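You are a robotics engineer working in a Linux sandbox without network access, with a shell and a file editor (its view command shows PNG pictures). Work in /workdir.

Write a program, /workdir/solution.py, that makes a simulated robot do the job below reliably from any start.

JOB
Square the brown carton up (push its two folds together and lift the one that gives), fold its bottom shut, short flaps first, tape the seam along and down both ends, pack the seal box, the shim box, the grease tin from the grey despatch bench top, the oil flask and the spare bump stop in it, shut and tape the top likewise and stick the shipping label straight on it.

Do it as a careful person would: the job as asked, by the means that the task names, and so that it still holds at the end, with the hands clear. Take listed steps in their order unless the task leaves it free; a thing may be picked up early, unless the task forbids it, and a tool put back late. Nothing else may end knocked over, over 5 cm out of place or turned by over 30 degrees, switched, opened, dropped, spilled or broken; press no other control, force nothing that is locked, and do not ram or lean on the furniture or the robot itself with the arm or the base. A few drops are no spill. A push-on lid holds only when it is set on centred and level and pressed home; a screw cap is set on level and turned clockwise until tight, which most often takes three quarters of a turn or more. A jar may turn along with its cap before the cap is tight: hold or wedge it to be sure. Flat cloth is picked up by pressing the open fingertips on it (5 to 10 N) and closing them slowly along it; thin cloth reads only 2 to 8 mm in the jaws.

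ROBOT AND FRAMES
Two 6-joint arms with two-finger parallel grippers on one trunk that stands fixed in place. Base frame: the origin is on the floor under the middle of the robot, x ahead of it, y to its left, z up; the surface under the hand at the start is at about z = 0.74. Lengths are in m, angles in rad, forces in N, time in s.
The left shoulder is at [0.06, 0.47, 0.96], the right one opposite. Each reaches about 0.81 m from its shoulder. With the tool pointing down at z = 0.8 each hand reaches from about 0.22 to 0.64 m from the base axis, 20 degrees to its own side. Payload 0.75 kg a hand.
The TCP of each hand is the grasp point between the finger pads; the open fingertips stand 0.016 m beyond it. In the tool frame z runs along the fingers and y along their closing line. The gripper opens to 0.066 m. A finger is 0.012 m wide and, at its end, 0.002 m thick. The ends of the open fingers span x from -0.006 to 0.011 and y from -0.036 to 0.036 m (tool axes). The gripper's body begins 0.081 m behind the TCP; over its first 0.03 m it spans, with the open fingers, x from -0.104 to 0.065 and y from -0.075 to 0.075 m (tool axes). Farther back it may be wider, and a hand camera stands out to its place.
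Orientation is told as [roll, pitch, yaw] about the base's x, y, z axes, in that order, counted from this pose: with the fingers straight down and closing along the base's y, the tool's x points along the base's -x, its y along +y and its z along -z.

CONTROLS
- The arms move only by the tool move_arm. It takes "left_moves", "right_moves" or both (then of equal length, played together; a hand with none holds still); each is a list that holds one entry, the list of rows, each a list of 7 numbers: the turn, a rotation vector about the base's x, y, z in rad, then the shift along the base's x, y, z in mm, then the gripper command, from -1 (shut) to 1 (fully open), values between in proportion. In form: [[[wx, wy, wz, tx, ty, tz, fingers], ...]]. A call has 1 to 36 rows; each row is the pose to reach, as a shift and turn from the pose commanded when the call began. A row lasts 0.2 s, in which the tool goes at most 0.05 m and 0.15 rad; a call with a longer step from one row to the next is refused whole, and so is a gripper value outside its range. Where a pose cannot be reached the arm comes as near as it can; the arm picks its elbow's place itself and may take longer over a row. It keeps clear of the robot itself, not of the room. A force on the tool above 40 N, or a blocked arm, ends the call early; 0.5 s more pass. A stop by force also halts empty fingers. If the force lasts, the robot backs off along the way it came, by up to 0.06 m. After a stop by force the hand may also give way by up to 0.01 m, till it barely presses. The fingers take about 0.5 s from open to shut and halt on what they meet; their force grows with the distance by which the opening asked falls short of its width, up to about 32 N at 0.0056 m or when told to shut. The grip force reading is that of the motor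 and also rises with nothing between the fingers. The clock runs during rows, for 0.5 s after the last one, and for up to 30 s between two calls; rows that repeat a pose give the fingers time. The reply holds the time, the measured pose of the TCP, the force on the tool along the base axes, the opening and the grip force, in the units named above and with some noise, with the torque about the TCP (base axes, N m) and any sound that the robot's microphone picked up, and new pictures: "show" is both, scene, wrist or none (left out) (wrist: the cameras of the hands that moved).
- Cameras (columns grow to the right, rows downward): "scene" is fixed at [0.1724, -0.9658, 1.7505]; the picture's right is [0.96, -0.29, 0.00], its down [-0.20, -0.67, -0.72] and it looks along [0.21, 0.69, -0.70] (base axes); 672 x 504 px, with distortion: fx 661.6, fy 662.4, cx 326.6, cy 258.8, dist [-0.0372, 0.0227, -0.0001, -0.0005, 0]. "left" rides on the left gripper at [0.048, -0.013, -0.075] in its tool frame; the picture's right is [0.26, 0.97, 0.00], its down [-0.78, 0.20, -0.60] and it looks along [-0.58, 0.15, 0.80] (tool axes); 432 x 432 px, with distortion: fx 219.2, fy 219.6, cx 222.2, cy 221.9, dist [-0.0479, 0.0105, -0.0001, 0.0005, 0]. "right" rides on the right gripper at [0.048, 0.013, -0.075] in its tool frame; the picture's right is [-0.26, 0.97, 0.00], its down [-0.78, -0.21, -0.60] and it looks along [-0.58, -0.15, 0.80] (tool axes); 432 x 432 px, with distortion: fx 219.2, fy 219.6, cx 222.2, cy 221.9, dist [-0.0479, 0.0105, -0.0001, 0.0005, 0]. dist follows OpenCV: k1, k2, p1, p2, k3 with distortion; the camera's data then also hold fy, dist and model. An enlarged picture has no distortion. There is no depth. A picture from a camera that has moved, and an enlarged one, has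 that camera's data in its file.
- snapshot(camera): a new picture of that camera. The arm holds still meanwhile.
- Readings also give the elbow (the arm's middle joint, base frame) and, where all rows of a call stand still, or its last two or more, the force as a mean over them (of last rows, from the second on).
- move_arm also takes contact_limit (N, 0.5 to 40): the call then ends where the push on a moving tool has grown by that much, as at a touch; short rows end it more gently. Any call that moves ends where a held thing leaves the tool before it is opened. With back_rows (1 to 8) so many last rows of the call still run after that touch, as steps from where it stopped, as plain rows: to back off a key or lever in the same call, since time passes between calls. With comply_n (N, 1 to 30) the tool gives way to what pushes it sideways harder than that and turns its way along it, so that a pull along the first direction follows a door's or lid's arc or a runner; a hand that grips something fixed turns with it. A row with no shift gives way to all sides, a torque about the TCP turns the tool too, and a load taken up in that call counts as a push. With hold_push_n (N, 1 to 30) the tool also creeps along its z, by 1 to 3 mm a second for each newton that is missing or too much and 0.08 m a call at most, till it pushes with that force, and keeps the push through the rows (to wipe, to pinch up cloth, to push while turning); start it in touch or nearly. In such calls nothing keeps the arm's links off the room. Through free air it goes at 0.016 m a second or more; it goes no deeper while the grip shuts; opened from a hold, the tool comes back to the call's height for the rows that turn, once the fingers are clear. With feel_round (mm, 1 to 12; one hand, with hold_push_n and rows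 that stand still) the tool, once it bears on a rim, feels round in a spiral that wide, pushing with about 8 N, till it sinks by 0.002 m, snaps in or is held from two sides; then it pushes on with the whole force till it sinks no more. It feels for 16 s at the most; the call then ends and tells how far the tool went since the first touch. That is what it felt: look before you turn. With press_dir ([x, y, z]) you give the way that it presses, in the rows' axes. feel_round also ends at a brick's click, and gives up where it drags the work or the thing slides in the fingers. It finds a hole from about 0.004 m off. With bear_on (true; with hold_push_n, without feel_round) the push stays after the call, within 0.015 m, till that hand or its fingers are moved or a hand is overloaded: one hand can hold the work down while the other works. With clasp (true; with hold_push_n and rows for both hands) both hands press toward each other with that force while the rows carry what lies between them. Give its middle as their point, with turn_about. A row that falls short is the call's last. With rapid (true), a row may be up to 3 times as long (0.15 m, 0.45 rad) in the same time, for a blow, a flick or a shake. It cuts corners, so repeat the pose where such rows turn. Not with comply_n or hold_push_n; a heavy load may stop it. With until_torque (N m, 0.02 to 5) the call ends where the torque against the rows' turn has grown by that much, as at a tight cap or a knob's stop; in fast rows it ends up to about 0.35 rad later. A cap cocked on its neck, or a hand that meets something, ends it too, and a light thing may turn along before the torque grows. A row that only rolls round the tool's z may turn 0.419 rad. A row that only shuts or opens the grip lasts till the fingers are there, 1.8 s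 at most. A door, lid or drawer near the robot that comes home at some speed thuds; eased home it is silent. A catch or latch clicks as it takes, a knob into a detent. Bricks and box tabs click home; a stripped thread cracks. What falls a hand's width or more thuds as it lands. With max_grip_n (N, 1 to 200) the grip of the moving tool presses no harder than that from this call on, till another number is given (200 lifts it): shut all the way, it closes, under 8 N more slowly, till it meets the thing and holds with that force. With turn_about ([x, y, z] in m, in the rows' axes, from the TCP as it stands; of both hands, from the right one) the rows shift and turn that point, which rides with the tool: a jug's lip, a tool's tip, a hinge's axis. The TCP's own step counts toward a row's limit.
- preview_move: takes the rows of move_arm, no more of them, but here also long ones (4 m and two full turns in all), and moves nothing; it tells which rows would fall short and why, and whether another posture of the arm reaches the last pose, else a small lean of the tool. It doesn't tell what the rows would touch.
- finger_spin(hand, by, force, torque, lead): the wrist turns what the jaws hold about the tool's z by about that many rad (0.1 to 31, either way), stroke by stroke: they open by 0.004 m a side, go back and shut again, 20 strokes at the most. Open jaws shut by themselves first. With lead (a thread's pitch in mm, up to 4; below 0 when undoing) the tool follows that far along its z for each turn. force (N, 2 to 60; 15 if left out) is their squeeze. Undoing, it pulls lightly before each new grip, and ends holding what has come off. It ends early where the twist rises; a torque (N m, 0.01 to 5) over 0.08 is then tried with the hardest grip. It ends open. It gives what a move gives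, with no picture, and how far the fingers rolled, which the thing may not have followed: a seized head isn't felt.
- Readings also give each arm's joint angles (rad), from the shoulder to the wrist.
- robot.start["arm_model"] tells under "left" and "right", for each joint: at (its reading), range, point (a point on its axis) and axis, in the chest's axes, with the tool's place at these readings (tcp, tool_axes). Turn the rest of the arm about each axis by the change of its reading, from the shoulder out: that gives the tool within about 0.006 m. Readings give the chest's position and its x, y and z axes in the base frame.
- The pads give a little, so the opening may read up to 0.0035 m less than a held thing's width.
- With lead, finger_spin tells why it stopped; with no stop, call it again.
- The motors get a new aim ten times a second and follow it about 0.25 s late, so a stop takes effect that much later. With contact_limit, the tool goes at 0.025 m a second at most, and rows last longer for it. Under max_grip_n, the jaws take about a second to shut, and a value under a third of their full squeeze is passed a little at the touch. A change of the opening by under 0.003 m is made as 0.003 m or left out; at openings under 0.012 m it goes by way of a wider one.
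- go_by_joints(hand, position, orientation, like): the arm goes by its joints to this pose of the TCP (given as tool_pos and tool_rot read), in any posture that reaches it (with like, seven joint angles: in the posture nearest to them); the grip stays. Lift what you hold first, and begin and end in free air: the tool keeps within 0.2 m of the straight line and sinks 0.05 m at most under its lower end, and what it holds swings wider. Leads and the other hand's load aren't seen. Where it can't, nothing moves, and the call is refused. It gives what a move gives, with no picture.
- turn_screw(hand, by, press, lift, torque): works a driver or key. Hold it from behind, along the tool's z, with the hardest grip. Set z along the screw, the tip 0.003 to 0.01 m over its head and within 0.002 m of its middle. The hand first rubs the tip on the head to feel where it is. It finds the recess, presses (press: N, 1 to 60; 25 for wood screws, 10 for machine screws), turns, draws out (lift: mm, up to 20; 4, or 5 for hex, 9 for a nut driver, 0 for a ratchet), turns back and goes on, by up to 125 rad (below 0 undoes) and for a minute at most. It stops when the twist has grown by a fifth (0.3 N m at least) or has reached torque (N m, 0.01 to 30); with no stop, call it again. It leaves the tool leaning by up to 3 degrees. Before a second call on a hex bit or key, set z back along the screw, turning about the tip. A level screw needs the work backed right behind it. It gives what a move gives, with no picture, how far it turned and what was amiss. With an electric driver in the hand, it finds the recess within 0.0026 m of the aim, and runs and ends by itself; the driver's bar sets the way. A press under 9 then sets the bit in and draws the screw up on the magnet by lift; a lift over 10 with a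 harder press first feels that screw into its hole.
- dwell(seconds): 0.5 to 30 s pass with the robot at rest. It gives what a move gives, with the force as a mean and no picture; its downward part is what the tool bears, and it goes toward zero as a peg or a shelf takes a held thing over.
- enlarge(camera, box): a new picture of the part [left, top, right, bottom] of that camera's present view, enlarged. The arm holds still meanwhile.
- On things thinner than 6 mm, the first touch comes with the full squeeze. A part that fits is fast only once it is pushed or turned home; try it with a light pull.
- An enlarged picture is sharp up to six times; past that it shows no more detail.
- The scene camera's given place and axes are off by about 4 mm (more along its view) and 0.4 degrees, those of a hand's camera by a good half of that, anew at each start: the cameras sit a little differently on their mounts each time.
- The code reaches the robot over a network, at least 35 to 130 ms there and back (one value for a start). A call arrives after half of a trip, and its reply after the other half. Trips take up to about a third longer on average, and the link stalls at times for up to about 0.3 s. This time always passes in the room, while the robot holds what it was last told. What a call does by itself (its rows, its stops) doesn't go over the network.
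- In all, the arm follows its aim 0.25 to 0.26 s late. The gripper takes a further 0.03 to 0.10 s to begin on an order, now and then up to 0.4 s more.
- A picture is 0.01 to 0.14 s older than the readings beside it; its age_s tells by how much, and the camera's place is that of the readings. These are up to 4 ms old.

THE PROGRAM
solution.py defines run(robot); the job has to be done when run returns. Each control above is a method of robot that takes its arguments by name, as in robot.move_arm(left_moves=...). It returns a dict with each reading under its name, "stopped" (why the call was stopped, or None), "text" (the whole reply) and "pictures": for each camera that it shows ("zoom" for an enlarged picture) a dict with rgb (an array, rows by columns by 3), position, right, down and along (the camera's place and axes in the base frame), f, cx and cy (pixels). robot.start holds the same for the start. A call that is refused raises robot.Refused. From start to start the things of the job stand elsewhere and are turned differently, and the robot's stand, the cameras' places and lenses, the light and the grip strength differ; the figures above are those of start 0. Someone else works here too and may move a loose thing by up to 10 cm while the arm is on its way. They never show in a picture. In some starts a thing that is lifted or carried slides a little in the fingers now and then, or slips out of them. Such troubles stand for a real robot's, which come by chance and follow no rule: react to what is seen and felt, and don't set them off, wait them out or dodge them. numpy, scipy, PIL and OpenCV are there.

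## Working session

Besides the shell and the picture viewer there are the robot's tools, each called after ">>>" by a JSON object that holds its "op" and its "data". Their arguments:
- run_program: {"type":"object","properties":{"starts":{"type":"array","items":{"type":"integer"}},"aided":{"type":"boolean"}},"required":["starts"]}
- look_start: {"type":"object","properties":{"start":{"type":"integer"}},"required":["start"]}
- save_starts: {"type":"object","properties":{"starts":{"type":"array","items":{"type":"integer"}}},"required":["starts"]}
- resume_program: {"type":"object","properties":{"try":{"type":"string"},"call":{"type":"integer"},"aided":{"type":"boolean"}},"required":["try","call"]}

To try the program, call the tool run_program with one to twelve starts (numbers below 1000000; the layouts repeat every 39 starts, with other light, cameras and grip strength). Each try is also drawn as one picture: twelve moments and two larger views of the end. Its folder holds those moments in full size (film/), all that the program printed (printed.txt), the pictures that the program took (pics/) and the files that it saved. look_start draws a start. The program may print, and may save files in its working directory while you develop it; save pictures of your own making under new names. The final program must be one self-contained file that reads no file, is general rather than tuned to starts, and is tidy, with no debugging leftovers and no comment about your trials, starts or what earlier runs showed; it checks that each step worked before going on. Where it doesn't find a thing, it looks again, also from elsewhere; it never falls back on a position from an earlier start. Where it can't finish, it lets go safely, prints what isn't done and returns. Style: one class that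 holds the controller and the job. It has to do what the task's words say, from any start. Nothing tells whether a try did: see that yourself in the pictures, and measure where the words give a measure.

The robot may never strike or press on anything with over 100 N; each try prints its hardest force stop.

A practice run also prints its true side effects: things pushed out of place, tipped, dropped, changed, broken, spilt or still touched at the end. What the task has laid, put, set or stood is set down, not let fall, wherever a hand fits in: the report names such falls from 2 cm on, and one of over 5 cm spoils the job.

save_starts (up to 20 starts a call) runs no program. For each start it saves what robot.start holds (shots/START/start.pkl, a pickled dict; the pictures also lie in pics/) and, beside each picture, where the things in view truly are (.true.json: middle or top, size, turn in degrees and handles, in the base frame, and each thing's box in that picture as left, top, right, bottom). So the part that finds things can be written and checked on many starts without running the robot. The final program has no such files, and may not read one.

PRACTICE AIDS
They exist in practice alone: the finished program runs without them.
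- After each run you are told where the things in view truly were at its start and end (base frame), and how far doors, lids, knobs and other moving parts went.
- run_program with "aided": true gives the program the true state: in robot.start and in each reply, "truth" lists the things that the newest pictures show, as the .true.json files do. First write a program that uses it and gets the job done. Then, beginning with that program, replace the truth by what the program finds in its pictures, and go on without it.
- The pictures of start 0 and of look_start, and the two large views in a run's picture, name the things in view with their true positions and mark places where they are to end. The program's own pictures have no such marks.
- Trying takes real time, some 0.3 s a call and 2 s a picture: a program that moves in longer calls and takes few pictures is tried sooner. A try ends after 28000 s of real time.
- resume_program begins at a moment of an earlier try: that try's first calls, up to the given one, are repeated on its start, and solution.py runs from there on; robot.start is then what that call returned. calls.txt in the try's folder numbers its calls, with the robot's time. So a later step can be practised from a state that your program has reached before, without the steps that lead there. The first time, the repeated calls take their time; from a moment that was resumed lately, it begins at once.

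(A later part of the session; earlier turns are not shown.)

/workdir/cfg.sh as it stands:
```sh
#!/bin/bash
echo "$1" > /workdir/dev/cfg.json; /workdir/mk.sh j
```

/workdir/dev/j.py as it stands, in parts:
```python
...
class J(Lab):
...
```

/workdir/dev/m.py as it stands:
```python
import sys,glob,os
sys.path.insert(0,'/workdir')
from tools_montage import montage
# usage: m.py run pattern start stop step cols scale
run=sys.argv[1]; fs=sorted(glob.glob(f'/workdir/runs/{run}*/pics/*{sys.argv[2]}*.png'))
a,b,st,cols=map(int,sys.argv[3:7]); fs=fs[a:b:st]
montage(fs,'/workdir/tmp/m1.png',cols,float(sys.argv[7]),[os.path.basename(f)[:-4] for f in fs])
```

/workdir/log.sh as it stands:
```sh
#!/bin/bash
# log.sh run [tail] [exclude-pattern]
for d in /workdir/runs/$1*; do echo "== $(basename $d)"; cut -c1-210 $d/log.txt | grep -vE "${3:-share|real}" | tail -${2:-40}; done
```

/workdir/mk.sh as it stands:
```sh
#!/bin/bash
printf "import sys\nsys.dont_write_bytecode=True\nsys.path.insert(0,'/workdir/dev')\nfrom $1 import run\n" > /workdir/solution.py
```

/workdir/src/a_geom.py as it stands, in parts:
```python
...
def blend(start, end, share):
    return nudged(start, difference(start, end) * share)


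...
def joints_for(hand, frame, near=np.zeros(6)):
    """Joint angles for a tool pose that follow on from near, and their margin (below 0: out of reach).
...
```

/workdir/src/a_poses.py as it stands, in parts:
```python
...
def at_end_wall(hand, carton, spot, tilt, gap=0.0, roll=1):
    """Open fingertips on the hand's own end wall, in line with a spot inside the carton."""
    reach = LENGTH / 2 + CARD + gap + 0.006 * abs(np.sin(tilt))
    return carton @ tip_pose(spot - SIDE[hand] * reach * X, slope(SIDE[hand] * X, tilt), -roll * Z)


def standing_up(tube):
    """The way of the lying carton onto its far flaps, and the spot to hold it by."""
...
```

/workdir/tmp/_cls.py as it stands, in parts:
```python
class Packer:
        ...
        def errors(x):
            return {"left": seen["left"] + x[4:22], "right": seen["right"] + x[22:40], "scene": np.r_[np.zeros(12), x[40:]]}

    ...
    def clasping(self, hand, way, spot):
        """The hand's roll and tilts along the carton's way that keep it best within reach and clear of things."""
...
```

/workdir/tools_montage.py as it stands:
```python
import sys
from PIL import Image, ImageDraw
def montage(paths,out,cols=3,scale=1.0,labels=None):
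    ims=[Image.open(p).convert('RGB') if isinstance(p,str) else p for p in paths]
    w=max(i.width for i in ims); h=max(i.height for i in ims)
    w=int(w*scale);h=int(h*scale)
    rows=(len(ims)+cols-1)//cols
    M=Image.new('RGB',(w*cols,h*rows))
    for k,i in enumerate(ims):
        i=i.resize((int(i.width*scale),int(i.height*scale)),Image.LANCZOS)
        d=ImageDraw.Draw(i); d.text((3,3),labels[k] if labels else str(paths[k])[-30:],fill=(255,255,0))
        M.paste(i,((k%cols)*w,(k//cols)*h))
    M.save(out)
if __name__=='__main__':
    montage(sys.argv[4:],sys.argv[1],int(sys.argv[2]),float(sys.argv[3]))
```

View /workdir/tmp/m1.png

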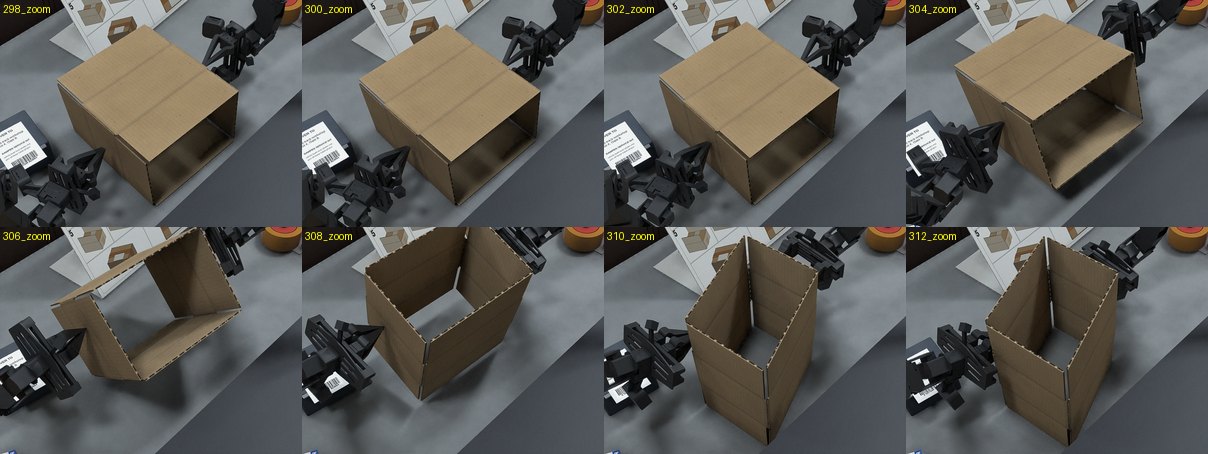

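```bash
cd /workdir && cat > tmp/t26.py <<'E'
import sys; sys.path.insert(0,'/workdir/dev')
from j import *
os.chdir('/workdir/tmp')
class R: start={}
for run in ('085_start9','085_start2','058_start0'):
    s=J(R(),resume=(run,'square')); way,spot=standing_up(s.carton); print(run,s.corner/DEG)
    for h in SIDE:
        roll,t=s.clasping(h,way,spot); print(h,roll,np.round(np.array(t)/DEG), 'errs',(s.errors[h][:6]/DEG).round(1))
        if run=='085_start9':
            for f,a in zip(way,t): print('  ',(joints_for(h,at_end_wall(h,f,spot,a,0,roll))[0]/DEG).round(0))
E
python3 tmp/t26.py
```

```text
085_start9 93.51343611471205
left -1 [18. 18. 18. 18. 18. 18. 18. 18. 18.] errs [-0.6  0.   0.3  2.   0.7 -3.6]
   [ 42.  41. 124. 146.  77. -82.]
   [ 42.  37. 125. 145.  75. -80.]
   [ 41.  28. 125. 141.  64. -59.]
   [ 39.  22. 123. 132.  55. -36.]
   [ 37.  20. 119. 121.  51. -11.]
   [ 35.  21. 114. 111.  50.  12.]
   [ 33.  24. 110. 103.  53.  31.]
   [ 32.  30. 105.  98.  57.  47.]
   [ 32.  32. 105. 100.  57.  44.]
right -1 [0. 0. 0. 0. 0. 0. 0. 0. 0.] errs [-0.2 -0.2 -0.1  1.   1.7  0.7]
   [ 11.  40. 132. 103.  88. -82.]
   [ 11.  35. 133. 103.  87. -79.]
   [ 10.  28. 133. 102.  86. -57.]
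   [ 10.  23. 132. 101.  85. -36.]
   [ 10.  22. 131. 101.  84. -18.]
   [  9.  22. 129. 100.  84.  -2.]
   [  9.  25. 127. 100.  85.  12.]
   [  9.  31. 125. 100.  85.  24.]
   [  9.  34. 125. 101.  86.  21.]
085_start2 93.33202540627936
left -1 [0. 0. 0. 0. 0. 0. 0. 0. 0.] errs [-0.1  0.1  0.2  1.1 -1.1  0.7]
right -1 [0. 0. 0. 0. 0. 0. 0. 0. 0.] errs [-0.5  0.5  0.2  2.  -1.5  2.2]
058_start0 77.02901131118756
left -1 [0. 0. 0. 0. 0. 0. 0. 0. 0.] errs [-0.5 -0.4 -0.5  2.5 -4.2  1.6]
right -1 [0. 0. 0. 0. 0. 0. 0. 0. 0.] errs [-0.2 -0.5  0.6  0.2  1.7 -1.5]
```

```bash
cd /workdir && cat > dev/p2.py <<'E'
_su=standing_up
def standing_up(tube):
    way,spot=_su(tube)
    return way[:5]+[blend(way[k],way[k+1],t) for k in (4,5,6) for t in (.25,.5,.75,1)]+way[-1:],spot
E
./cfg.sh '{"resume":["085_start9","square"],"stop":"stand","fatal":1,"film":["carry"],"split":{"carry":2},"verbose":["stand"],"r":0.2,"patch":"p2"}'
```

```text
(no output)
```

>>> {"op": "resume_program", "data": {"try": "085_start9", "call": 252, "aided": true}}

```text
start 9: the program ran to its end; ended at 452 s after 19 calls; force stops 0; side effects: w carton right is still touched; picture: runs/087_start9/film.png
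truly, at the start (base frame, m): brown carton middle [0.347, -0.178, 0.742], turned -63.0 degrees; seal box middle [0.31, 0.251, 0.756], turned 157.0 degrees; brown carton inside top [0.307, -0.199, 0.828], turned -63.0 degrees; shim box middle [0.421, 0.069, 0.751], turned 169.0 degrees; grease tin middle [0.317, 0.006, 0.753], turned 47.0 degrees; oil flask middle [0.269, 0.107, 0.755], turned -98.0 degrees; spare bump stop middle [0.555, -0.026, 0.76], turned 141.0 degrees; shipping label middle [0.514, 0.166, 0.815], turned -99.0 degrees; brown carton back wall middle [0.424, -0.329, 0.752], turned to 178.0 degrees (shut 90.0, open 0.0); brown carton back top flap middle [0.508, -0.287, 0.752], turned to 0.0 degrees (shut 90.0, open 0.0); brown carton left wall middle [0.331, -0.147, 0.749], turned to 2.0 degrees (shut 90.0, open 0.0); brown carton front top flap middle [0.43, -0.135, 0.742], turned to 0.0 degrees (shut 90.0, open 0.0); brown carton left top flap middle [0.411, -0.106, 0.749], turned to 0.0 degrees (shut 90.0, open 0.0); brown carton back bottom flap middle [0.341, -0.372, 0.752], turned to 0.0 degrees (shut 90.0, open 0.0); brown carton front bottom flap middle [0.263, -0.221, 0.742], turned to 0.0 degrees (shut 90.0, open 0.0); brown carton left bottom flap middle [0.251, -0.188, 0.749], turned to 0.0 degrees (shut 90.0, open 0.0)
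truly, at the end (base frame, m): brown carton middle [0.24, -0.059, 0.876], turned -69.0 degrees; seal box middle [0.381, 0.302, 0.756], turned 154.0 degrees; brown carton inside top [0.321, -0.027, 0.921], turned -69.0 degrees; shim box middle [0.249, 0.161, 0.751], turned 35.0 degrees; grease tin middle [0.246, 0.264, 0.753], turned -67.0 degrees; oil flask middle [0.593, 0.301, 0.755], turned -18.0 degrees; shipping label middle [0.514, 0.166, 0.815], turned -99.0 degrees; brown carton right wall middle [0.37, -0.16, 0.876], turned to 76.5 degrees (shut 90.0, open 0.0); brown carton back wall middle [0.412, -0.034, 0.876], turned to 103.5 degrees (shut 90.0, open 0.0); brown carton right bottom flap middle [0.37, -0.16, 0.966], turned to 0.0 degrees (shut 90.0, open 0.0); brown carton back bottom flap middle [0.412, -0.034, 0.97], turned to -0.1 degrees (shut 90.0, open 0.0); brown carton right top flap middle [0.37, -0.16, 0.787], turned to -0.0 degrees (shut 90.0, open 0.0); brown carton back top flap middle [0.413, -0.033, 0.783], turned to -0.8 degrees (shut 90.0, open 0.0); brown carton left wall middle [0.282, 0.067, 0.876], turned to 76.5 degrees (shut 90.0, open 0.0); brown carton left bottom flap middle [0.282, 0.067, 0.966], turned to 0.0 degrees (shut 90.0, open 0.0); brown carton left top flap middle [0.282, 0.067, 0.787], turned to 1.1 degrees (shut 90.0, open 0.0)
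truly, parts that move: brown carton back wall turns from 90 (shut) to 0 (open) degrees: 178 at the start, 86.9 to 178 on the way, 103.5 at the end; brown carton back top flap turns from 90 (shut) to 0 (open) degrees: 0 at the start, -1.2 to 0 on the way, -0.8 at the end; brown carton left wall turns from 90 (shut) to 0 (open) degrees: 2 at the start, 2 to 93.1 on the way, 76.5 at the end; brown carton front top flap turns from 90 (shut) to 0 (open) degrees: 0 at the start, 0 to 0 on the way, 0 at the end; brown carton left top flap turns from 90 (shut) to 0 (open) degrees: 0 at the start, 0 to 1.3 on the way, 1.1 at the end; brown carton back bottom flap turns from 90 (shut) to 0 (open) degrees: 0 at the start, -0.1 to 0 on the way, -0.1 at the end; brown carton front bottom flap turns from 90 (shut) to 0 (open) degrees: 0 at the start, 0 to 0.6 on the way, 0.6 at the end; brown carton left bottom flap turns from 90 (shut) to 0 (open) degrees: 0 at the start, 0 to 0 on the way, 0 at the end
```

```bash
cd /workdir; ./log.sh 087_start9 60 | cut -c1-150 | tail -32; python3 dev/m.py 087_start9 zoom 4 16 1 4 0.45
```

```text
== 087_start9
[255 437]   carry 0.2718 L [0.353 0.077 0.857] e[0. 0. 0.] F[-5  6  5] o0.0000 R [ 0.344 -0.226  0.856] e[-1.  1. -1.] F[-6 -2  6] o0.0660
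[257 437]    film TRUE [ 0.373 -0.079  0.828] -92.3 z [-1.    0.04 -0.  ] th93 b[1 0 0 -0] t[? -0 ? 1]
[257 437]       tips [-139.   28.   24.] [133.  27.  26.]
[258 438]   carry 0.2581 L [0.352 0.07  0.856] e[ 0.  0. -1.] F[-4  5  5] o0.0000 R [ 0.346 -0.22   0.857] e[ 1. -1.  1.] F[ 0 -1 -7] o0.0660
[259 438]    film TRUE [ 0.373 -0.079  0.828] -92.3 z [-1.    0.04 -0.  ] th93 b[? 0 0 -0] t[? -0 -1 1]
[259 438]       tips [-131.   27.   24.] [127.  29.  24.]
[260 442]   carry 0.2484 L [0.362 0.065 0.856] e[10. -5. -1.] F[-5 12  6] o0.0000 R [ 0.353 -0.216  0.857] e[8. 4. 1.] F[-3 -9 -4] o0.0660
[261 442]    film TRUE [ 0.382 -0.076  0.829] -93.1 z [-1.    0.05  0.  ] th90 b[? 0 0 -0] t[? -0 -1 1]
[261 442]       tips [-124.   27.   24.] [125.  28.  24.]
[262 444]   carry 0.2488 L [0.375 0.066 0.908] e[15. -3. -6.] F[-2  9 -9] o0.0000 R [ 0.361 -0.214  0.91 ] e[ 8.  6. -2.] F[-2 -8 -7] o0.0660
[263 444]    film TRUE [ 0.384 -0.075  0.877] -94.2 z [-0.96  0.07  0.26] th90 b[? 0 0 -0] t[? -0 ? 1]
[263 444]       tips [-124.   26.   23.] [125.  27.  23.]
[264 446]   carry 0.2488 L [0.398 0.066 0.949] e[20. -2. -6.] F[ 0 11 -7] o0.0000 R [ 0.381 -0.214  0.949] e[11.  6. -2.] F[ -2 -10  -7] o0.0660
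[265 446]    film TRUE [ 0.388 -0.074  0.916] -94.8 z [-0.71  0.07  0.71] th90 b[? 0 0 -0] t[? -0 ? 1]
[265 446]       tips [-124.   24.   21.] [125.  26.  22.]
[266 448]   carry 0.2486 L [0.413 0.065 0.94 ] e[17. -3. -4.] F[-7 14  2] o0.0000 R [ 0.395 -0.215  0.938] e[10.  6.  0.] F[ -8 -10   4] o0.0660
[267 448]    film TRUE [ 0.386 -0.074  0.914] -94.5 z [-0.26  0.03  0.96] th90 b[? 0 0 -0] t[? -0 ? 1]
[267 448]       tips [-124.   24.   19.] [125.  25.  19.]
[268 449]   carry 0.2164 L [0.402 0.046 0.917] e[ -1. -21.  -1.] F[-8  6  2] o0.0000 R [ 0.392 -0.202  0.914] e[ 2. 19.  1.] F[-6 -2  4] o0.0660
[269 449]    film TRUE [ 0.327 -0.055  0.876] -69.2 z [-0.  0.  1.] th76 b[? 0 -0 0] t[? -0 -1 ?]
[269 449]       tips [-53. 100.  39.] [146.  15.  41.]
[270 452]   carry 0.1762 L [0.402 0.027 0.896] e[ -0. -41.  -2.] F[-7  6  3] o0.0000 R [ 0.394 -0.181  0.896] e[ 3. 40.  3.] F[-6 -4  5] o0.0660
[271 452]    film TRUE [ 0.326 -0.046  0.876] -68.6 z [-0. -0.  1.] th76 b[? 0 -0 0] t[? -0 -1 ?]
[271 452]       tips [-26.  91.  18.] [136.  20.  22.]
[271 452] RECOVER the carton is not between the hands ['attempt', 'stand_up', 'carry', 'check']
[271 452] L [0.402 0.027 0.896] e[ -0. -41.  -2.] F[-7  6  3] o0.0000 R [ 0.394 -0.181  0.896] e[ 3. 40.  3.] F[-6 -4  5] o0.0660
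```

```bash
cd /workdir && cat > dev/p2.py <<'E'
import lab
_su=standing_up
def standing_up(tube):
    way,spot=_su(tube)
    return way[:7]+[blend(way[6],way[7],t) for t in np.linspace(0,1,9)[1:]]+way[-1:],spot
lab.standing_up=standing_up
E
./cfg.sh '{"resume":["085_start9","square"],"stop":"stand","fatal":1,"film":["carry"],"split":{"carry":2},"verbose":["stand"],"r":0.24,"patch":"p2"}'
```

```text
(no output)
```

>>> {"op": "resume_program", "data": {"try": "085_start9", "call": 252, "aided": true}}

```text
start 9: the program ran to its end; ended at 455 s after 25 calls; force stops 0; side effects: w carton right is still touched; picture: runs/088_start9/film.png
truly, at the start (base frame, m): brown carton middle [0.347, -0.178, 0.742], turned -63.0 degrees; seal box middle [0.31, 0.251, 0.756], turned 157.0 degrees; brown carton inside top [0.307, -0.199, 0.828], turned -63.0 degrees; shim box middle [0.421, 0.069, 0.751], turned 169.0 degrees; grease tin middle [0.317, 0.006, 0.753], turned 47.0 degrees; oil flask middle [0.269, 0.107, 0.755], turned -98.0 degrees; spare bump stop middle [0.555, -0.026, 0.76], turned 141.0 degrees; shipping label middle [0.514, 0.166, 0.815], turned -99.0 degrees; brown carton back wall middle [0.424, -0.329, 0.752], turned to 178.0 degrees (shut 90.0, open 0.0); brown carton back top flap middle [0.508, -0.287, 0.752], turned to 0.0 degrees (shut 90.0, open 0.0); brown carton left wall middle [0.331, -0.147, 0.749], turned to 2.0 degrees (shut 90.0, open 0.0); brown carton front top flap middle [0.43, -0.135, 0.742], turned to 0.0 degrees (shut 90.0, open 0.0); brown carton left top flap middle [0.411, -0.106, 0.749], turned to 0.0 degrees (shut 90.0, open 0.0); brown carton back bottom flap middle [0.341, -0.372, 0.752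], turned to 0.0 degrees (shut 90.0, open 0.0); brown carton front bottom flap middle [0.263, -0.221, 0.742], turned to 0.0 degrees (shut 90.0, open 0.0); brown carton left bottom flap middle [0.251, -0.188, 0.749], turned to 0.0 degrees (shut 90.0, open 0.0)
truly, at the end (base frame, m): brown carton middle [0.242, -0.053, 0.876], turned -69.0 degrees; seal box middle [0.381, 0.302, 0.756], turned 154.0 degrees; brown carton inside top [0.323, -0.021, 0.921], turned -69.0 degrees; shim box middle [0.249, 0.161, 0.751], turned 35.0 degrees; grease tin middle [0.246, 0.264, 0.753], turned -67.0 degrees; oil flask middle [0.593, 0.301, 0.755], turned -18.0 degrees; shipping label middle [0.514, 0.166, 0.815], turned -99.0 degrees; brown carton right wall middle [0.372, -0.154, 0.876], turned to 76.3 degrees (shut 90.0, open 0.0); brown carton back wall middle [0.414, -0.029, 0.876], turned to 103.7 degrees (shut 90.0, open 0.0); brown carton right bottom flap middle [0.371, -0.154, 0.966], turned to 0.0 degrees (shut 90.0, open 0.0); brown carton back bottom flap middle [0.414, -0.029, 0.97], turned to -0.1 degrees (shut 90.0, open 0.0); brown carton right top flap middle [0.371, -0.154, 0.787], turned to -0.0 degrees (shut 90.0, open 0.0); brown carton back top flap middle [0.414, -0.029, 0.783], turned to -0.7 degrees (shut 90.0, open 0.0); brown carton left wall middle [0.284, 0.073, 0.876], turned to 76.3 degrees (shut 90.0, open 0.0); brown carton left bottom flap middle [0.284, 0.073, 0.966], turned to 0.0 degrees (shut 90.0, open 0.0); brown carton left top flap middle [0.284, 0.072, 0.787], turned to 1.2 degrees (shut 90.0, open 0.0)
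truly, parts that move: brown carton back wall turns from 90 (shut) to 0 (open) degrees: 178 at the start, 86.9 to 178 on the way, 103.7 at the end; brown carton back top flap turns from 90 (shut) to 0 (open) degrees: 0 at the start, -1.2 to 0 on the way, -0.7 at the end; brown carton left wall turns from 90 (shut) to 0 (open) degrees: 2 at the start, 2 to 93.1 on the way, 76.3 at the end; brown carton front top flap turns from 90 (shut) to 0 (open) degrees: 0 at the start, 0 to 0 on the way, 0 at the end; brown carton left top flap turns from 90 (shut) to 0 (open) degrees: 0 at the start, 0 to 1.3 on the way, 1.2 at the end; brown carton back bottom flap turns from 90 (shut) to 0 (open) degrees: 0 at the start, -0.1 to 0 on the way, -0.1 at the end; brown carton front bottom flap turns from 90 (shut) to 0 (open) degrees: 0 at the start, 0 to 0.6 on the way, 0.6 at the end; brown carton left bottom flap turns from 90 (shut) to 0 (open) degrees: 0 at the start, 0 to 0 on the way, 0 at the end
```

```bash
cd /workdir; ./log.sh 088_start9 60 | cut -c1-150 | tail -22; python3 dev/m.py 088_start9 zoom 5 11 1 3 0.6
```

```text
[265 446]    film TRUE [ 0.389 -0.074  0.917] -94.6 z [-0.71  0.07  0.7 ] th89 b[? 0 0 -0] t[? -0 ? 1]
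[265 446]       tips [-124.   23.   21.] [125.  25.  23.]
[266 448]   carry 0.2485 L [0.413 0.065 0.939] e[17. -3. -4.] F[-8 12  2] o0.0000 R [ 0.395 -0.215  0.939] e[10.  6.  1.] F[-7 -9  2] o0.0660
[267 448]    film TRUE [ 0.387 -0.073  0.914] -94.2 z [-0.27  0.03  0.96] th89 b[? 0 0 -0] t[? -0 ? 1]
[267 448]       tips [-123.   23.   18.] [125.  24.  20.]
[268 449]   carry 0.2433 L [0.413 0.062 0.934] e[15. -5. -3.] F[-7  9  2] o0.0000 R [ 0.395 -0.213  0.934] e[8. 9. 1.] F[-6 -6  3] o0.0660
[269 449]    film TRUE [ 0.333 -0.061  0.881] -72.6 z [-0.05 -0.02  1.  ] th76 b[? 0 0 0] t[? -0 ? 1]
[269 449]       tips [-78. 111.  45.] [149.  22.  54.]
[270 450]   carry 0.2152 L [0.4   0.046 0.93 ] e[  1. -22.  -1.] F[-8  4  2] o0.0000 R [ 0.39  -0.201  0.929] e[ 2. 20.  3.] F[-7 -3  4] o0.0660
[271 450]    film TRUE [ 0.328 -0.054  0.876] -69.6 z [-0. -0.  1.] th76 b[? 0 -0 0] t[? -0 -1 ?]
[271 450]       tips [-54.  96.  51.] [145.  13.  55.]
[272 451]   carry 0.2097 L [0.401 0.043 0.924] e[  0. -25.  -1.] F[-8  4  3] o0.0000 R [ 0.391 -0.199  0.922] e[ 2. 23.  2.] F[-7 -2  4] o0.0660
[273 451]    film TRUE [ 0.328 -0.054  0.876] -69.6 z [-0. -0.  1.] th76 b[? 0 -0 0] t[? -0 -1 ?]
[273 451]       tips [-50.  96.  45.] [143.  15.  48.]
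[274 452]   carry 0.2040 L [0.403 0.04  0.917] e[  0. -27.  -1.] F[-8  5  4] o0.0000 R [ 0.392 -0.196  0.915] e[ 2. 26.  2.] F[-6 -2  4] o0.0660
[275 452]    film TRUE [ 0.328 -0.054  0.876] -69.6 z [-0. -0.  1.] th76 b[? 0 -0 0] t[? -0 -1 ?]
[275 452]       tips [-47.  97.  39.] [141.  17.  41.]
[276 454]   carry 0.1651 L [0.402 0.021 0.895] e[ -1. -46.  -4.] F[-8  7  3] o0.0000 R [ 0.395 -0.176  0.897] e[ 4. 46.  3.] F[-5 -2  4] o0.0660
[277 454]    film TRUE [ 0.328 -0.041  0.876] -68.8 z [-0.  0.  1.] th76 b[? 0 -0 0] t[? -0 -1 ?]
[277 454]       tips [-16.  85.  16.] [135.  20.  23.]
[277 454] RECOVER the carton is not between the hands ['attempt', 'stand_up', 'carry', 'check']
[277 454] L [0.402 0.021 0.895] e[ -1. -46.  -4.] F[-8  7  3] o0.0000 R [ 0.395 -0.176  0.897] e[ 4. 46.  3.] F[-5 -2  4] o0.0660
```

View /workdir/tmp/m1.png

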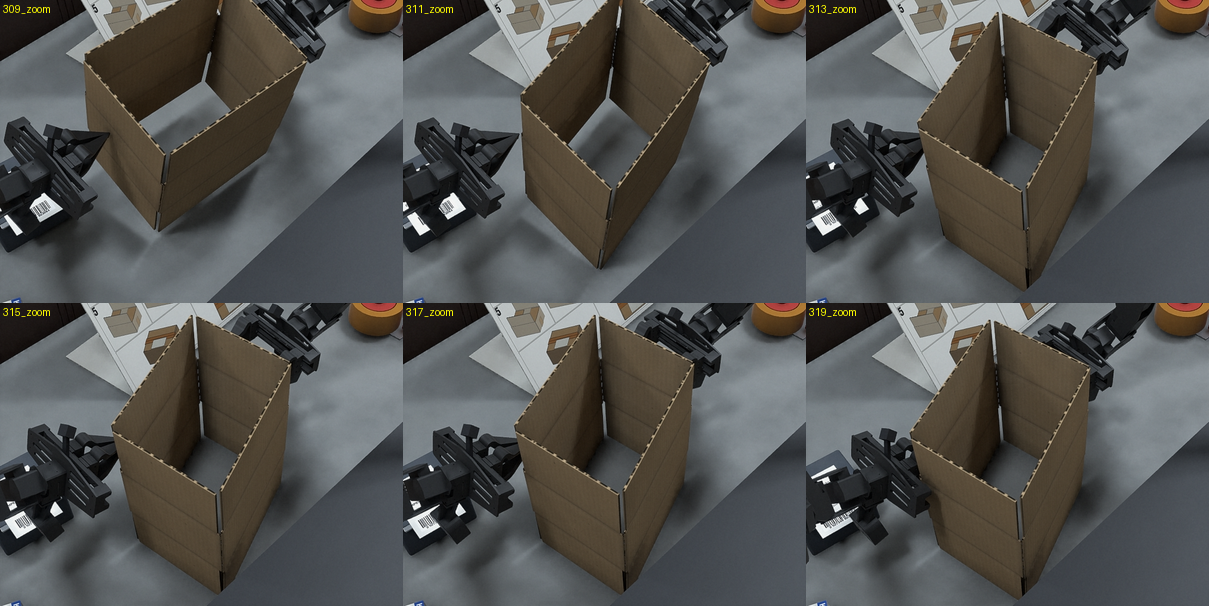

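```bash
cd /workdir && cat > dev/p2.py <<'E'
_cl=J.clasping
def clasping(s,hand,way,spot):
    roll,t=_cl(s,hand,way,spot); return roll,[min(a,4*DEG) for a in t]
J.clasping=clasping
E
./cfg.sh '{"resume":["085_start9","square"],"stop":"stand","fatal":1,"film":["carry"],"split":{"carry":2},"verbose":["stand"],"r":0.24,"patch":"p2"}'
```

```text
(no output)
```

>>> {"op": "resume_program", "data": {"try": "085_start9", "call": 252, "aided": true}}

```text
start 9: the program ran to its end; ended at 468 s after 30 calls; force stops 0; side effects: none; picture: runs/089_start9/film.png
truly, at the start (base frame, m): brown carton middle [0.347, -0.178, 0.742], turned -63.0 degrees; seal box middle [0.31, 0.251, 0.756], turned 157.0 degrees; brown carton inside top [0.307, -0.199, 0.828], turned -63.0 degrees; shim box middle [0.421, 0.069, 0.751], turned 169.0 degrees; grease tin middle [0.317, 0.006, 0.753], turned 47.0 degrees; oil flask middle [0.269, 0.107, 0.755], turned -98.0 degrees; spare bump stop middle [0.555, -0.026, 0.76], turned 141.0 degrees; shipping label middle [0.514, 0.166, 0.815], turned -99.0 degrees; brown carton back wall middle [0.424, -0.329, 0.752], turned to 178.0 degrees (shut 90.0, open 0.0); brown carton back top flap middle [0.508, -0.287, 0.752], turned to 0.0 degrees (shut 90.0, open 0.0); brown carton left wall middle [0.331, -0.147, 0.749], turned to 2.0 degrees (shut 90.0, open 0.0); brown carton front top flap middle [0.43, -0.135, 0.742], turned to 0.0 degrees (shut 90.0, open 0.0); brown carton left top flap middle [0.411, -0.106, 0.749], turned to 0.0 degrees (shut 90.0, open 0.0); brown carton back bottom flap middle [0.341, -0.372, 0.752], turned to 0.0 degrees (shut 90.0, open 0.0); brown carton front bottom flap middle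 [0.263, -0.221, 0.742], turned to 0.0 degrees (shut 90.0, open 0.0); brown carton left bottom flap middle [0.251, -0.188, 0.749], turned to 0.0 degrees (shut 90.0, open 0.0)
truly, at the end (base frame, m): brown carton middle [0.292, -0.068, 0.876], turned -94.0 degrees; seal box middle [0.381, 0.302, 0.756], turned 154.0 degrees; brown carton inside top [0.379, -0.074, 0.921], turned -94.0 degrees; shim box middle [0.249, 0.161, 0.751], turned 35.0 degrees; grease tin middle [0.246, 0.264, 0.753], turned -67.0 degrees; spare bump stop middle [0.494, 0.327, 0.76], turned -154.0 degrees; shipping label middle [0.514, 0.166, 0.815], turned -99.0 degrees; brown carton left bottom flap middle [0.387, 0.048, 0.966], turned to -0.0 degrees (shut 90.0, open 0.0); brown carton left wall middle [0.387, 0.048, 0.876], turned to 90.0 degrees (shut 90.0, open 0.0); brown carton right bottom flap middle [0.371, -0.195, 0.966], turned to 0.0 degrees (shut 90.0, open 0.0); brown carton front bottom flap middle [0.293, -0.068, 0.97], turned to 0.6 degrees (shut 90.0, open 0.0); brown carton right wall middle [0.371, -0.195, 0.876], turned to 90.0 degrees (shut 90.0, open 0.0); brown carton left top flap middle [0.387, 0.047, 0.787], turned to 1.3 degrees (shut 90.0, open 0.0); red tape gun middle [0.383, -0.634, 0.769], turned 0.0 degrees; brown carton back bottom flap middle [0.465, -0.079, 0.97], turned to 0.0 degrees (shut 90.0, open 0.0); label feeder middle [0.54, 0.163, 0.777], turned -99.0 degrees
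truly, parts that move: brown carton back wall turns from 90 (shut) to 0 (open) degrees: 178 at the start, 86.9 to 178 on the way, 90 at the end; brown carton back top flap turns from 90 (shut) to 0 (open) degrees: 0 at the start, -1.2 to 0 on the way, -1.2 at the end; brown carton left wall turns from 90 (shut) to 0 (open) degrees: 2 at the start, 2 to 93.1 on the way, 90 at the end; brown carton front top flap turns from 90 (shut) to 0 (open) degrees: 0 at the start, 0 to 0 on the way, 0 at the end; brown carton left top flap turns from 90 (shut) to 0 (open) degrees: 0 at the start, 0 to 1.3 on the way, 1.3 at the end; brown carton back bottom flap turns from 90 (shut) to 0 (open) degrees: 0 at the start, 0 to 0 on the way, 0 at the end; brown carton front bottom flap turns from 90 (shut) to 0 (open) degrees: 0 at the start, 0 to 0.6 on the way, 0.6 at the end; brown carton left bottom flap turns from 90 (shut) to 0 (open) degrees: 0 at the start, 0 to 0 on the way, -0 at the end
```

```bash
cd /workdir; ./log.sh 089_start9 60 | cut -c1-150 | tail -20
```

```text
[262 444]   carry 0.2467 L [0.378 0.065 0.907] e[14. -3. -6.] F[-1 10 -8] o0.0000 R [ 0.362 -0.213  0.912] e[9. 6. 0.] F[ 4 -8 -8] o0.0660
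[263 444]    film TRUE [ 0.384 -0.074  0.879] -93.7 z [-0.97  0.07  0.25] th89 b[? 0 0 -0] t[? -0 ? 1]
[263 444]       tips [-122.   26.   23.] [125.  27.  23.]
[264 446]   carry 0.2469 L [0.4   0.064 0.947] e[19. -3. -5.] F[ 0 11 -8] o0.0000 R [ 0.381 -0.214  0.951] e[12.  6. -0.] F[ -2 -10  -8] o0.0660
[265 446]    film TRUE [ 0.388 -0.074  0.918] -94.3 z [-0.71  0.06  0.7 ] th89 b[? 0 0 -0] t[? -0 ? 1]
[265 446]       tips [-122.   24.   21.] [125.  25.  22.]
[266 448]   carry 0.2470 L [0.414 0.063 0.936] e[18. -3. -3.] F[-8 11  3] o0.0000 R [ 0.395 -0.215  0.939] e[10.  6.  0.] F[-7 -9  2] o0.0660
[267 448]    film TRUE [ 0.387 -0.074  0.915] -94.5 z [-0.27  0.03  0.96] th90 b[? 0 0 -0] t[? -0 ? 1]
[267 448]       tips [-122.   24.   18.] [125.  25.  19.]
[268 450]   carry 0.2468 L [0.42  0.063 0.911] e[17. -3. -4.] F[-8 13  3] o0.0000 R [ 0.4   -0.215  0.914] e[9. 6. 1.] F[ -7 -10   3] o0.0660
[269 450]    film TRUE [ 0.387 -0.073  0.897] -94.4 z [-0.01  0.02  1.  ] th90 b[? 0 0 -0] t[? -0 ? 1]
[269 450]       tips [-122.   24.   17.] [125.  25.  18.]
[270 452]   carry 0.2467 L [0.42  0.063 0.893] e[18. -3. -2.] F[-6 12  4] o0.0000 R [ 0.401 -0.215  0.894] e[10.  6.  1.] F[ -7 -10   4] o0.0660
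[271 452]    film TRUE [ 0.387 -0.073  0.878] -94.4 z [-0.01  0.01  1.  ] th90 b[? 0 0 -0] t[? -0 ? 1]
[271 452]       tips [-122.   24.   17.] [125.  25.  18.]
[272 454]   carry 0.2780 L [0.405 0.077 0.895] e[  1. -19.  -0.] F[ 8 -6 -7] o0.0000 R [ 0.392 -0.233  0.895] e[ 2. 19.  1.] F[ 5  1 -8] o0.0660
[273 454]    film TRUE [ 0.379 -0.073  0.876] -93.7 z [-0.  0.  1.] th90 b[? 0 0 -0] t[? -0 ? 1]
[273 454]       tips [-136.   17.   20.] [142.  23.  21.]
[280 463] locate [ 0.375 -0.074] -93 err [-4. -1. -0.  0.] moved [ 6.  4. -1.] th 90/90 [ 0  1  0 -1] [ 1  0  0  0  0  0 -1  1]
[282 468] END
```

```bash
cd /workdir && cat > dev/p2.py <<'E'
_pl=J.play
def play(s,rows,grip,**o):
    if o.get('clasp'): o['hold_push_n']=4
    return _pl(s,rows,grip,**o)
J.play=play
E
./cfg.sh '{"resume":["085_start9","square"],"stop":"stand","fatal":1,"film":["carry"],"split":{"carry":2},"verbose":["stand"],"r":0.24,"patch":"p2"}'
```

```text
(no output)
```

>>> {"op": "resume_program", "data": {"try": "085_start9", "call": 252, "aided": true}}

```text
start 9: the program ran to its end; ended at 452 s after 19 calls; force stops 0; side effects: w carton right is still touched; w carton back is still touched; picture: runs/090_start9/film.png
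truly, at the start (base frame, m): brown carton middle [0.347, -0.178, 0.742], turned -63.0 degrees; seal box middle [0.31, 0.251, 0.756], turned 157.0 degrees; brown carton inside top [0.307, -0.199, 0.828], turned -63.0 degrees; shim box middle [0.421, 0.069, 0.751], turned 169.0 degrees; grease tin middle [0.317, 0.006, 0.753], turned 47.0 degrees; oil flask middle [0.269, 0.107, 0.755], turned -98.0 degrees; spare bump stop middle [0.555, -0.026, 0.76], turned 141.0 degrees; shipping label middle [0.514, 0.166, 0.815], turned -99.0 degrees; brown carton back wall middle [0.424, -0.329, 0.752], turned to 178.0 degrees (shut 90.0, open 0.0); brown carton back top flap middle [0.508, -0.287, 0.752], turned to 0.0 degrees (shut 90.0, open 0.0); brown carton left wall middle [0.331, -0.147, 0.749], turned to 2.0 degrees (shut 90.0, open 0.0); brown carton front top flap middle [0.43, -0.135, 0.742], turned to 0.0 degrees (shut 90.0, open 0.0); brown carton left top flap middle [0.411, -0.106, 0.749], turned to 0.0 degrees (shut 90.0, open 0.0); brown carton back bottom flap middle [0.341, -0.372, 0.752], turned to 0.0 degrees (shut 90.0, open 0.0); brown carton front bottom flap middle [0.263, -0.221, 0.742], turned to 0.0 degrees (shut 90.0, open 0.0); brown carton left bottom flap middle [0.251, -0.188, 0.749], turned to 0.0 degrees (shut 90.0, open 0.0)
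truly, at the end (base frame, m): brown carton middle [0.247, -0.058, 0.876], turned -75.0 degrees; seal box middle [0.381, 0.302, 0.756], turned 154.0 degrees; brown carton inside top [0.331, -0.035, 0.921], turned -75.0 degrees; shim box middle [0.249, 0.161, 0.751], turned 35.0 degrees; grease tin middle [0.246, 0.264, 0.753], turned -67.0 degrees; oil flask middle [0.593, 0.301, 0.755], turned -18.0 degrees; shipping label middle [0.514, 0.166, 0.815], turned -99.0 degrees; brown carton right wall middle [0.366, -0.174, 0.876], turned to 75.0 degrees (shut 90.0, open 0.0); brown carton right bottom flap middle [0.365, -0.174, 0.966], turned to 0.0 degrees (shut 90.0, open 0.0); brown carton back wall middle [0.42, -0.055, 0.876], turned to 105.0 degrees (shut 90.0, open 0.0); brown carton left wall middle [0.302, 0.061, 0.876], turned to 75.0 degrees (shut 90.0, open 0.0); brown carton right top flap middle [0.365, -0.174, 0.787], turned to -0.0 degrees (shut 90.0, open 0.0); brown carton back bottom flap middle [0.42, -0.055, 0.97], turned to -0.0 degrees (shut 90.0, open 0.0); brown carton left bottom flap middle [0.302, 0.061, 0.966], turned to -0.0 degrees (shut 90.0, open 0.0); brown carton back top flap middle [0.421, -0.055, 0.783], turned to -0.9 degrees (shut 90.0, open 0.0); brown carton left top flap middle [0.302, 0.06, 0.787], turned to 1.2 degrees (shut 90.0, open 0.0)
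truly, parts that move: brown carton back wall turns from 90 (shut) to 0 (open) degrees: 178 at the start, 86.9 to 178 on the way, 105 at the end; brown carton back top flap turns from 90 (shut) to 0 (open) degrees: 0 at the start, -1.2 to 0 on the way, -0.9 at the end; brown carton left wall turns from 90 (shut) to 0 (open) degrees: 2 at the start, 2 to 93.1 on the way, 75 at the end; brown carton front top flap turns from 90 (shut) to 0 (open) degrees: 0 at the start, 0 to 0 on the way, 0 at the end; brown carton left top flap turns from 90 (shut) to 0 (open) degrees: 0 at the start, 0 to 1.3 on the way, 1.2 at the end; brown carton back bottom flap turns from 90 (shut) to 0 (open) degrees: 0 at the start, 0 to 0 on the way, -0 at the end; brown carton front bottom flap turns from 90 (shut) to 0 (open) degrees: 0 at the start, 0 to 0.6 on the way, 0.6 at the end; brown carton left bottom flap turns from 90 (shut) to 0 (open) degrees: 0 at the start, 0 to 0 on the way, -0 at the end
```

```bash
cd /workdir; ./log.sh 090_start9 60 | cut -c1-150 | tail -20
```

```text
[260 442]   carry 0.2486 L [0.358 0.065 0.856] e[ 6. -4. -0.] F[-5  9  5] o0.0000 R [ 0.35  -0.216  0.858] e[5. 4. 2.] F[-3 -7 -3] o0.0660
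[261 442]    film TRUE [ 0.379 -0.076  0.829] -92.9 z [-1.    0.05  0.  ] th90 b[? 0 0 -0] t[? -0 -1 1]
[261 442]       tips [-124.   27.   25.] [125.  29.  25.]
[262 444]   carry 0.2487 L [0.37  0.066 0.91 ] e[10. -3. -3.] F[ 0  5 -9] o0.0000 R [ 0.359 -0.214  0.913] e[6. 5. 1.] F[ 2 -4 -8] o0.0660
[263 444]    film TRUE [ 0.382 -0.075  0.88 ] -93.4 z [-0.97  0.06  0.25] th90 b[? 0 0 -0] t[? -0 ? 1]
[263 444]       tips [-124.   26.   25.] [125.  28.  24.]
[264 446]   carry 0.2487 L [0.393 0.065 0.951] e[14. -3. -4.] F[ 0  9 -7] o0.0000 R [ 0.379 -0.215  0.952] e[9. 6. 1.] F[-2 -7 -6] o0.0660
[265 446]    film TRUE [ 0.385 -0.075  0.917] -93.8 z [-0.71  0.05  0.7 ] th89 b[? 0 0 -0] t[? -0 ? 1]
[265 446]       tips [-124.   25.   22.] [125.  26.  23.]
[266 448]   carry 0.2487 L [0.407 0.064 0.941] e[11. -4. -2.] F[-8 11  2] o0.0000 R [ 0.392 -0.216  0.94 ] e[7. 5. 2.] F[-7 -6  4] o0.0660
[267 448]    film TRUE [ 0.382 -0.075  0.915] -93.7 z [-0.27  0.03  0.96] th89 b[? 0 0 -0] t[? -0 ? 1]
[267 448]       tips [-124.   24.   20.] [125.  25.  20.]
[268 450]   carry 0.2318 L [0.404 0.055 0.919] e[  1. -12.   0.] F[-8  6  3] o0.0000 R [ 0.392 -0.209  0.917] e[ 2. 13.  3.] F[-6 -1  4] o0.0660
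[269 450]    film TRUE [ 0.34  -0.069  0.876] -78.1 z [-0.  0.  1.] th76 b[? 0 -0 -0] t[? -0 ? 1]
[269 450]       tips [-92.  84.  40.] [132.  26.  43.]
[270 452]   carry 0.2045 L [0.402 0.041 0.897] e[ -0. -26.  -2.] F[-7  6  3] o0.0000 R [ 0.393 -0.195  0.897] e[ 3. 27.  4.] F[-6 -3  5] o0.0660
[271 452]    film TRUE [ 0.334 -0.056  0.876] -74.6 z [-0.  0.  1.] th75 b[? 0 -0 -0] t[? -0 -1 ?]
[271 452]       tips [-61.  87.  18.] [134.  26.  24.]
[271 452] RECOVER the carton is not between the hands ['attempt', 'stand_up', 'carry', 'check']
[271 452] L [0.402 0.041 0.897] e[ -0. -26.  -2.] F[-7  6  3] o0.0000 R [ 0.393 -0.195  0.897] e[ 3. 27.  4.] F[-6 -3  5] o0.0660
```

```bash
cd /workdir && cat > dev/p2.py <<'E'
import lab
_su=standing_up
def standing_up(tube):
    way,spot=_su(tube)
    return way[:3]+[blend(way[2],way[3],t) for t in np.linspace(0,1,7)[1:]]+way[4:],spot
lab.standing_up=standing_up
E
./cfg.sh '{"resume":["085_start9","square"],"stop":"stand","fatal":1,"film":["carry"],"split":{"carry":2},"verbose":["stand"],"r":0.24,"patch":"p2"}'
```

```text
(no output)
```

>>> {"op": "resume_program", "data": {"try": "085_start9", "call": 252, "aided": true}}

```text
start 9: the program ran to its end; ended at 454 s after 23 calls; force stops 0; side effects: w carton right is still touched; picture: runs/091_start9/film.png
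truly, at the start (base frame, m): brown carton middle [0.347, -0.178, 0.742], turned -63.0 degrees; seal box middle [0.31, 0.251, 0.756], turned 157.0 degrees; brown carton inside top [0.307, -0.199, 0.828], turned -63.0 degrees; shim box middle [0.421, 0.069, 0.751], turned 169.0 degrees; grease tin middle [0.317, 0.006, 0.753], turned 47.0 degrees; oil flask middle [0.269, 0.107, 0.755], turned -98.0 degrees; spare bump stop middle [0.555, -0.026, 0.76], turned 141.0 degrees; shipping label middle [0.514, 0.166, 0.815], turned -99.0 degrees; brown carton back wall middle [0.424, -0.329, 0.752], turned to 178.0 degrees (shut 90.0, open 0.0); brown carton back top flap middle [0.508, -0.287, 0.752], turned to 0.0 degrees (shut 90.0, open 0.0); brown carton left wall middle [0.331, -0.147, 0.749], turned to 2.0 degrees (shut 90.0, open 0.0); brown carton front top flap middle [0.43, -0.135, 0.742], turned to 0.0 degrees (shut 90.0, open 0.0); brown carton left top flap middle [0.411, -0.106, 0.749], turned to 0.0 degrees (shut 90.0, open 0.0); brown carton back bottom flap middle [0.341, -0.372, 0.752], turned to 0.0 degrees (shut 90.0, open 0.0); brown carton front bottom flap middle [0.263, -0.221, 0.742], turned to 0.0 degrees (shut 90.0, open 0.0); brown carton left bottom flap middle [0.251, -0.188, 0.749], turned to 0.0 degrees (shut 90.0, open 0.0)
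truly, at the end (base frame, m): brown carton middle [0.242, -0.057, 0.876], turned -70.0 degrees; seal box middle [0.381, 0.302, 0.756], turned 154.0 degrees; brown carton inside top [0.323, -0.027, 0.921], turned -70.0 degrees; shim box middle [0.249, 0.161, 0.751], turned 35.0 degrees; grease tin middle [0.246, 0.264, 0.753], turned -67.0 degrees; oil flask middle [0.593, 0.301, 0.755], turned -18.0 degrees; shipping label middle [0.514, 0.166, 0.815], turned -99.0 degrees; brown carton right wall middle [0.37, -0.163, 0.876], turned to 75.4 degrees (shut 90.0, open 0.0); brown carton back wall middle [0.414, -0.039, 0.876], turned to 104.6 degrees (shut 90.0, open 0.0); brown carton right bottom flap middle [0.369, -0.163, 0.966], turned to 0.1 degrees (shut 90.0, open 0.0); brown carton back bottom flap middle [0.415, -0.039, 0.97], turned to -0.0 degrees (shut 90.0, open 0.0); brown carton right top flap middle [0.369, -0.163, 0.787], turned to -0.0 degrees (shut 90.0, open 0.0); brown carton left wall middle [0.287, 0.066, 0.876], turned to 75.4 degrees (shut 90.0, open 0.0); brown carton back top flap middle [0.415, -0.039, 0.783], turned to -0.7 degrees (shut 90.0, open 0.0); brown carton left bottom flap middle [0.287, 0.066, 0.966], turned to -0.0 degrees (shut 90.0, open 0.0); brown carton left top flap middle [0.287, 0.066, 0.787], turned to 1.1 degrees (shut 90.0, open 0.0)
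truly, parts that move: brown carton back wall turns from 90 (shut) to 0 (open) degrees: 178 at the start, 86.9 to 178 on the way, 104.6 at the end; brown carton back top flap turns from 90 (shut) to 0 (open) degrees: 0 at the start, -1.2 to 0 on the way, -0.7 at the end; brown carton left wall turns from 90 (shut) to 0 (open) degrees: 2 at the start, 2 to 93.1 on the way, 75.4 at the end; brown carton front top flap turns from 90 (shut) to 0 (open) degrees: 0 at the start, 0 to 0 on the way, 0 at the end; brown carton left top flap turns from 90 (shut) to 0 (open) degrees: 0 at the start, 0 to 1.3 on the way, 1.1 at the end; brown carton back bottom flap turns from 90 (shut) to 0 (open) degrees: 0 at the start, 0 to 0 on the way, -0 at the end; brown carton front bottom flap turns from 90 (shut) to 0 (open) degrees: 0 at the start, 0 to 0.6 on the way, 0.6 at the end; brown carton left bottom flap turns from 90 (shut) to 0 (open) degrees: 0 at the start, 0 to 0 on the way, -0 at the end
```

```bash
cd /workdir; ./log.sh 091_start9 60 "carry 0|share" | cut -c1-150 | tail -24
```

```text
== 091_start9
[257 437]    film TRUE [ 0.373 -0.079  0.828] -92.3 z [-1.    0.04 -0.  ] th93 b[1 0 0 -0] t[? -0 ? 1]
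[257 437]       tips [-138.   28.   25.] [133.  26.  26.]
[259 439]    film TRUE [ 0.373 -0.079  0.828] -92.3 z [-1.    0.04 -0.  ] th93 b[? 0 0 -0] t[? -0 -1 1]
[259 439]       tips [-132.   28.   24.] [126.  28.  25.]
[261 443]    film TRUE [ 0.381 -0.076  0.829] -93.0 z [-1.    0.05  0.  ] th90 b[? 0 0 -0] t[? -0 -1 1]
[261 443]       tips [-124.   27.   24.] [125.  28.  25.]
[263 444]    film TRUE [ 0.385 -0.075  0.879] -93.7 z [-0.96  0.07  0.26] th89 b[? 0 0 -0] t[? -0 ? 1]
[263 444]       tips [-124.   25.   23.] [125.  27.  24.]
[265 445]    film TRUE [ 0.387 -0.074  0.887] -94.1 z [-0.94  0.07  0.34] th89 b[? 0 0 -0] t[? -0 ? 1]
[265 445]       tips [-124.   25.   23.] [125.  26.  24.]
[267 446]    film TRUE [ 0.387 -0.074  0.895] -94.3 z [-0.9   0.07  0.42] th89 b[? 0 0 -0] t[? -0 ? 1]
[267 446]       tips [-124.   24.   22.] [125.  26.  24.]
[269 448]    film TRUE [ 0.388 -0.074  0.903] -94.4 z [-0.87  0.07  0.5 ] th89 b[? 0 0 -0] t[? -0 ? 1]
[269 448]       tips [-124.   24.   22.] [125.  25.  23.]
[271 450]    film TRUE [ 0.39  -0.073  0.922] -94.4 z [-0.5   0.05  0.86] th89 b[? 0 0 -0] t[? -0 ? 1]
[271 450]       tips [-124.   23.   20.] [125.  24.  21.]
[273 452]    film TRUE [ 0.329 -0.063  0.876] -70.9 z [-0.  0.  1.] th75 b[? 0 -0 -0] t[? -0 -1 ?]
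[273 452]       tips [-65. 100.  39.] [139.  20.  42.]
[275 454]    film TRUE [ 0.328 -0.048  0.876] -69.9 z [-0.  0.  1.] th75 b[? 0 -0 -0] t[? -0 -1 ?]
[275 454]       tips [-33.  90.  17.] [135.  22.  24.]
[275 454] RECOVER the carton is not between the hands ['attempt', 'stand_up', 'carry', 'check']
[275 454] L [0.402 0.03  0.895] e[ -1. -37.  -3.] F[-8  6  4] o0.0000 R [ 0.394 -0.184  0.897] e[ 4. 37.  4.] F[-6 -3  5] o0.0660
```

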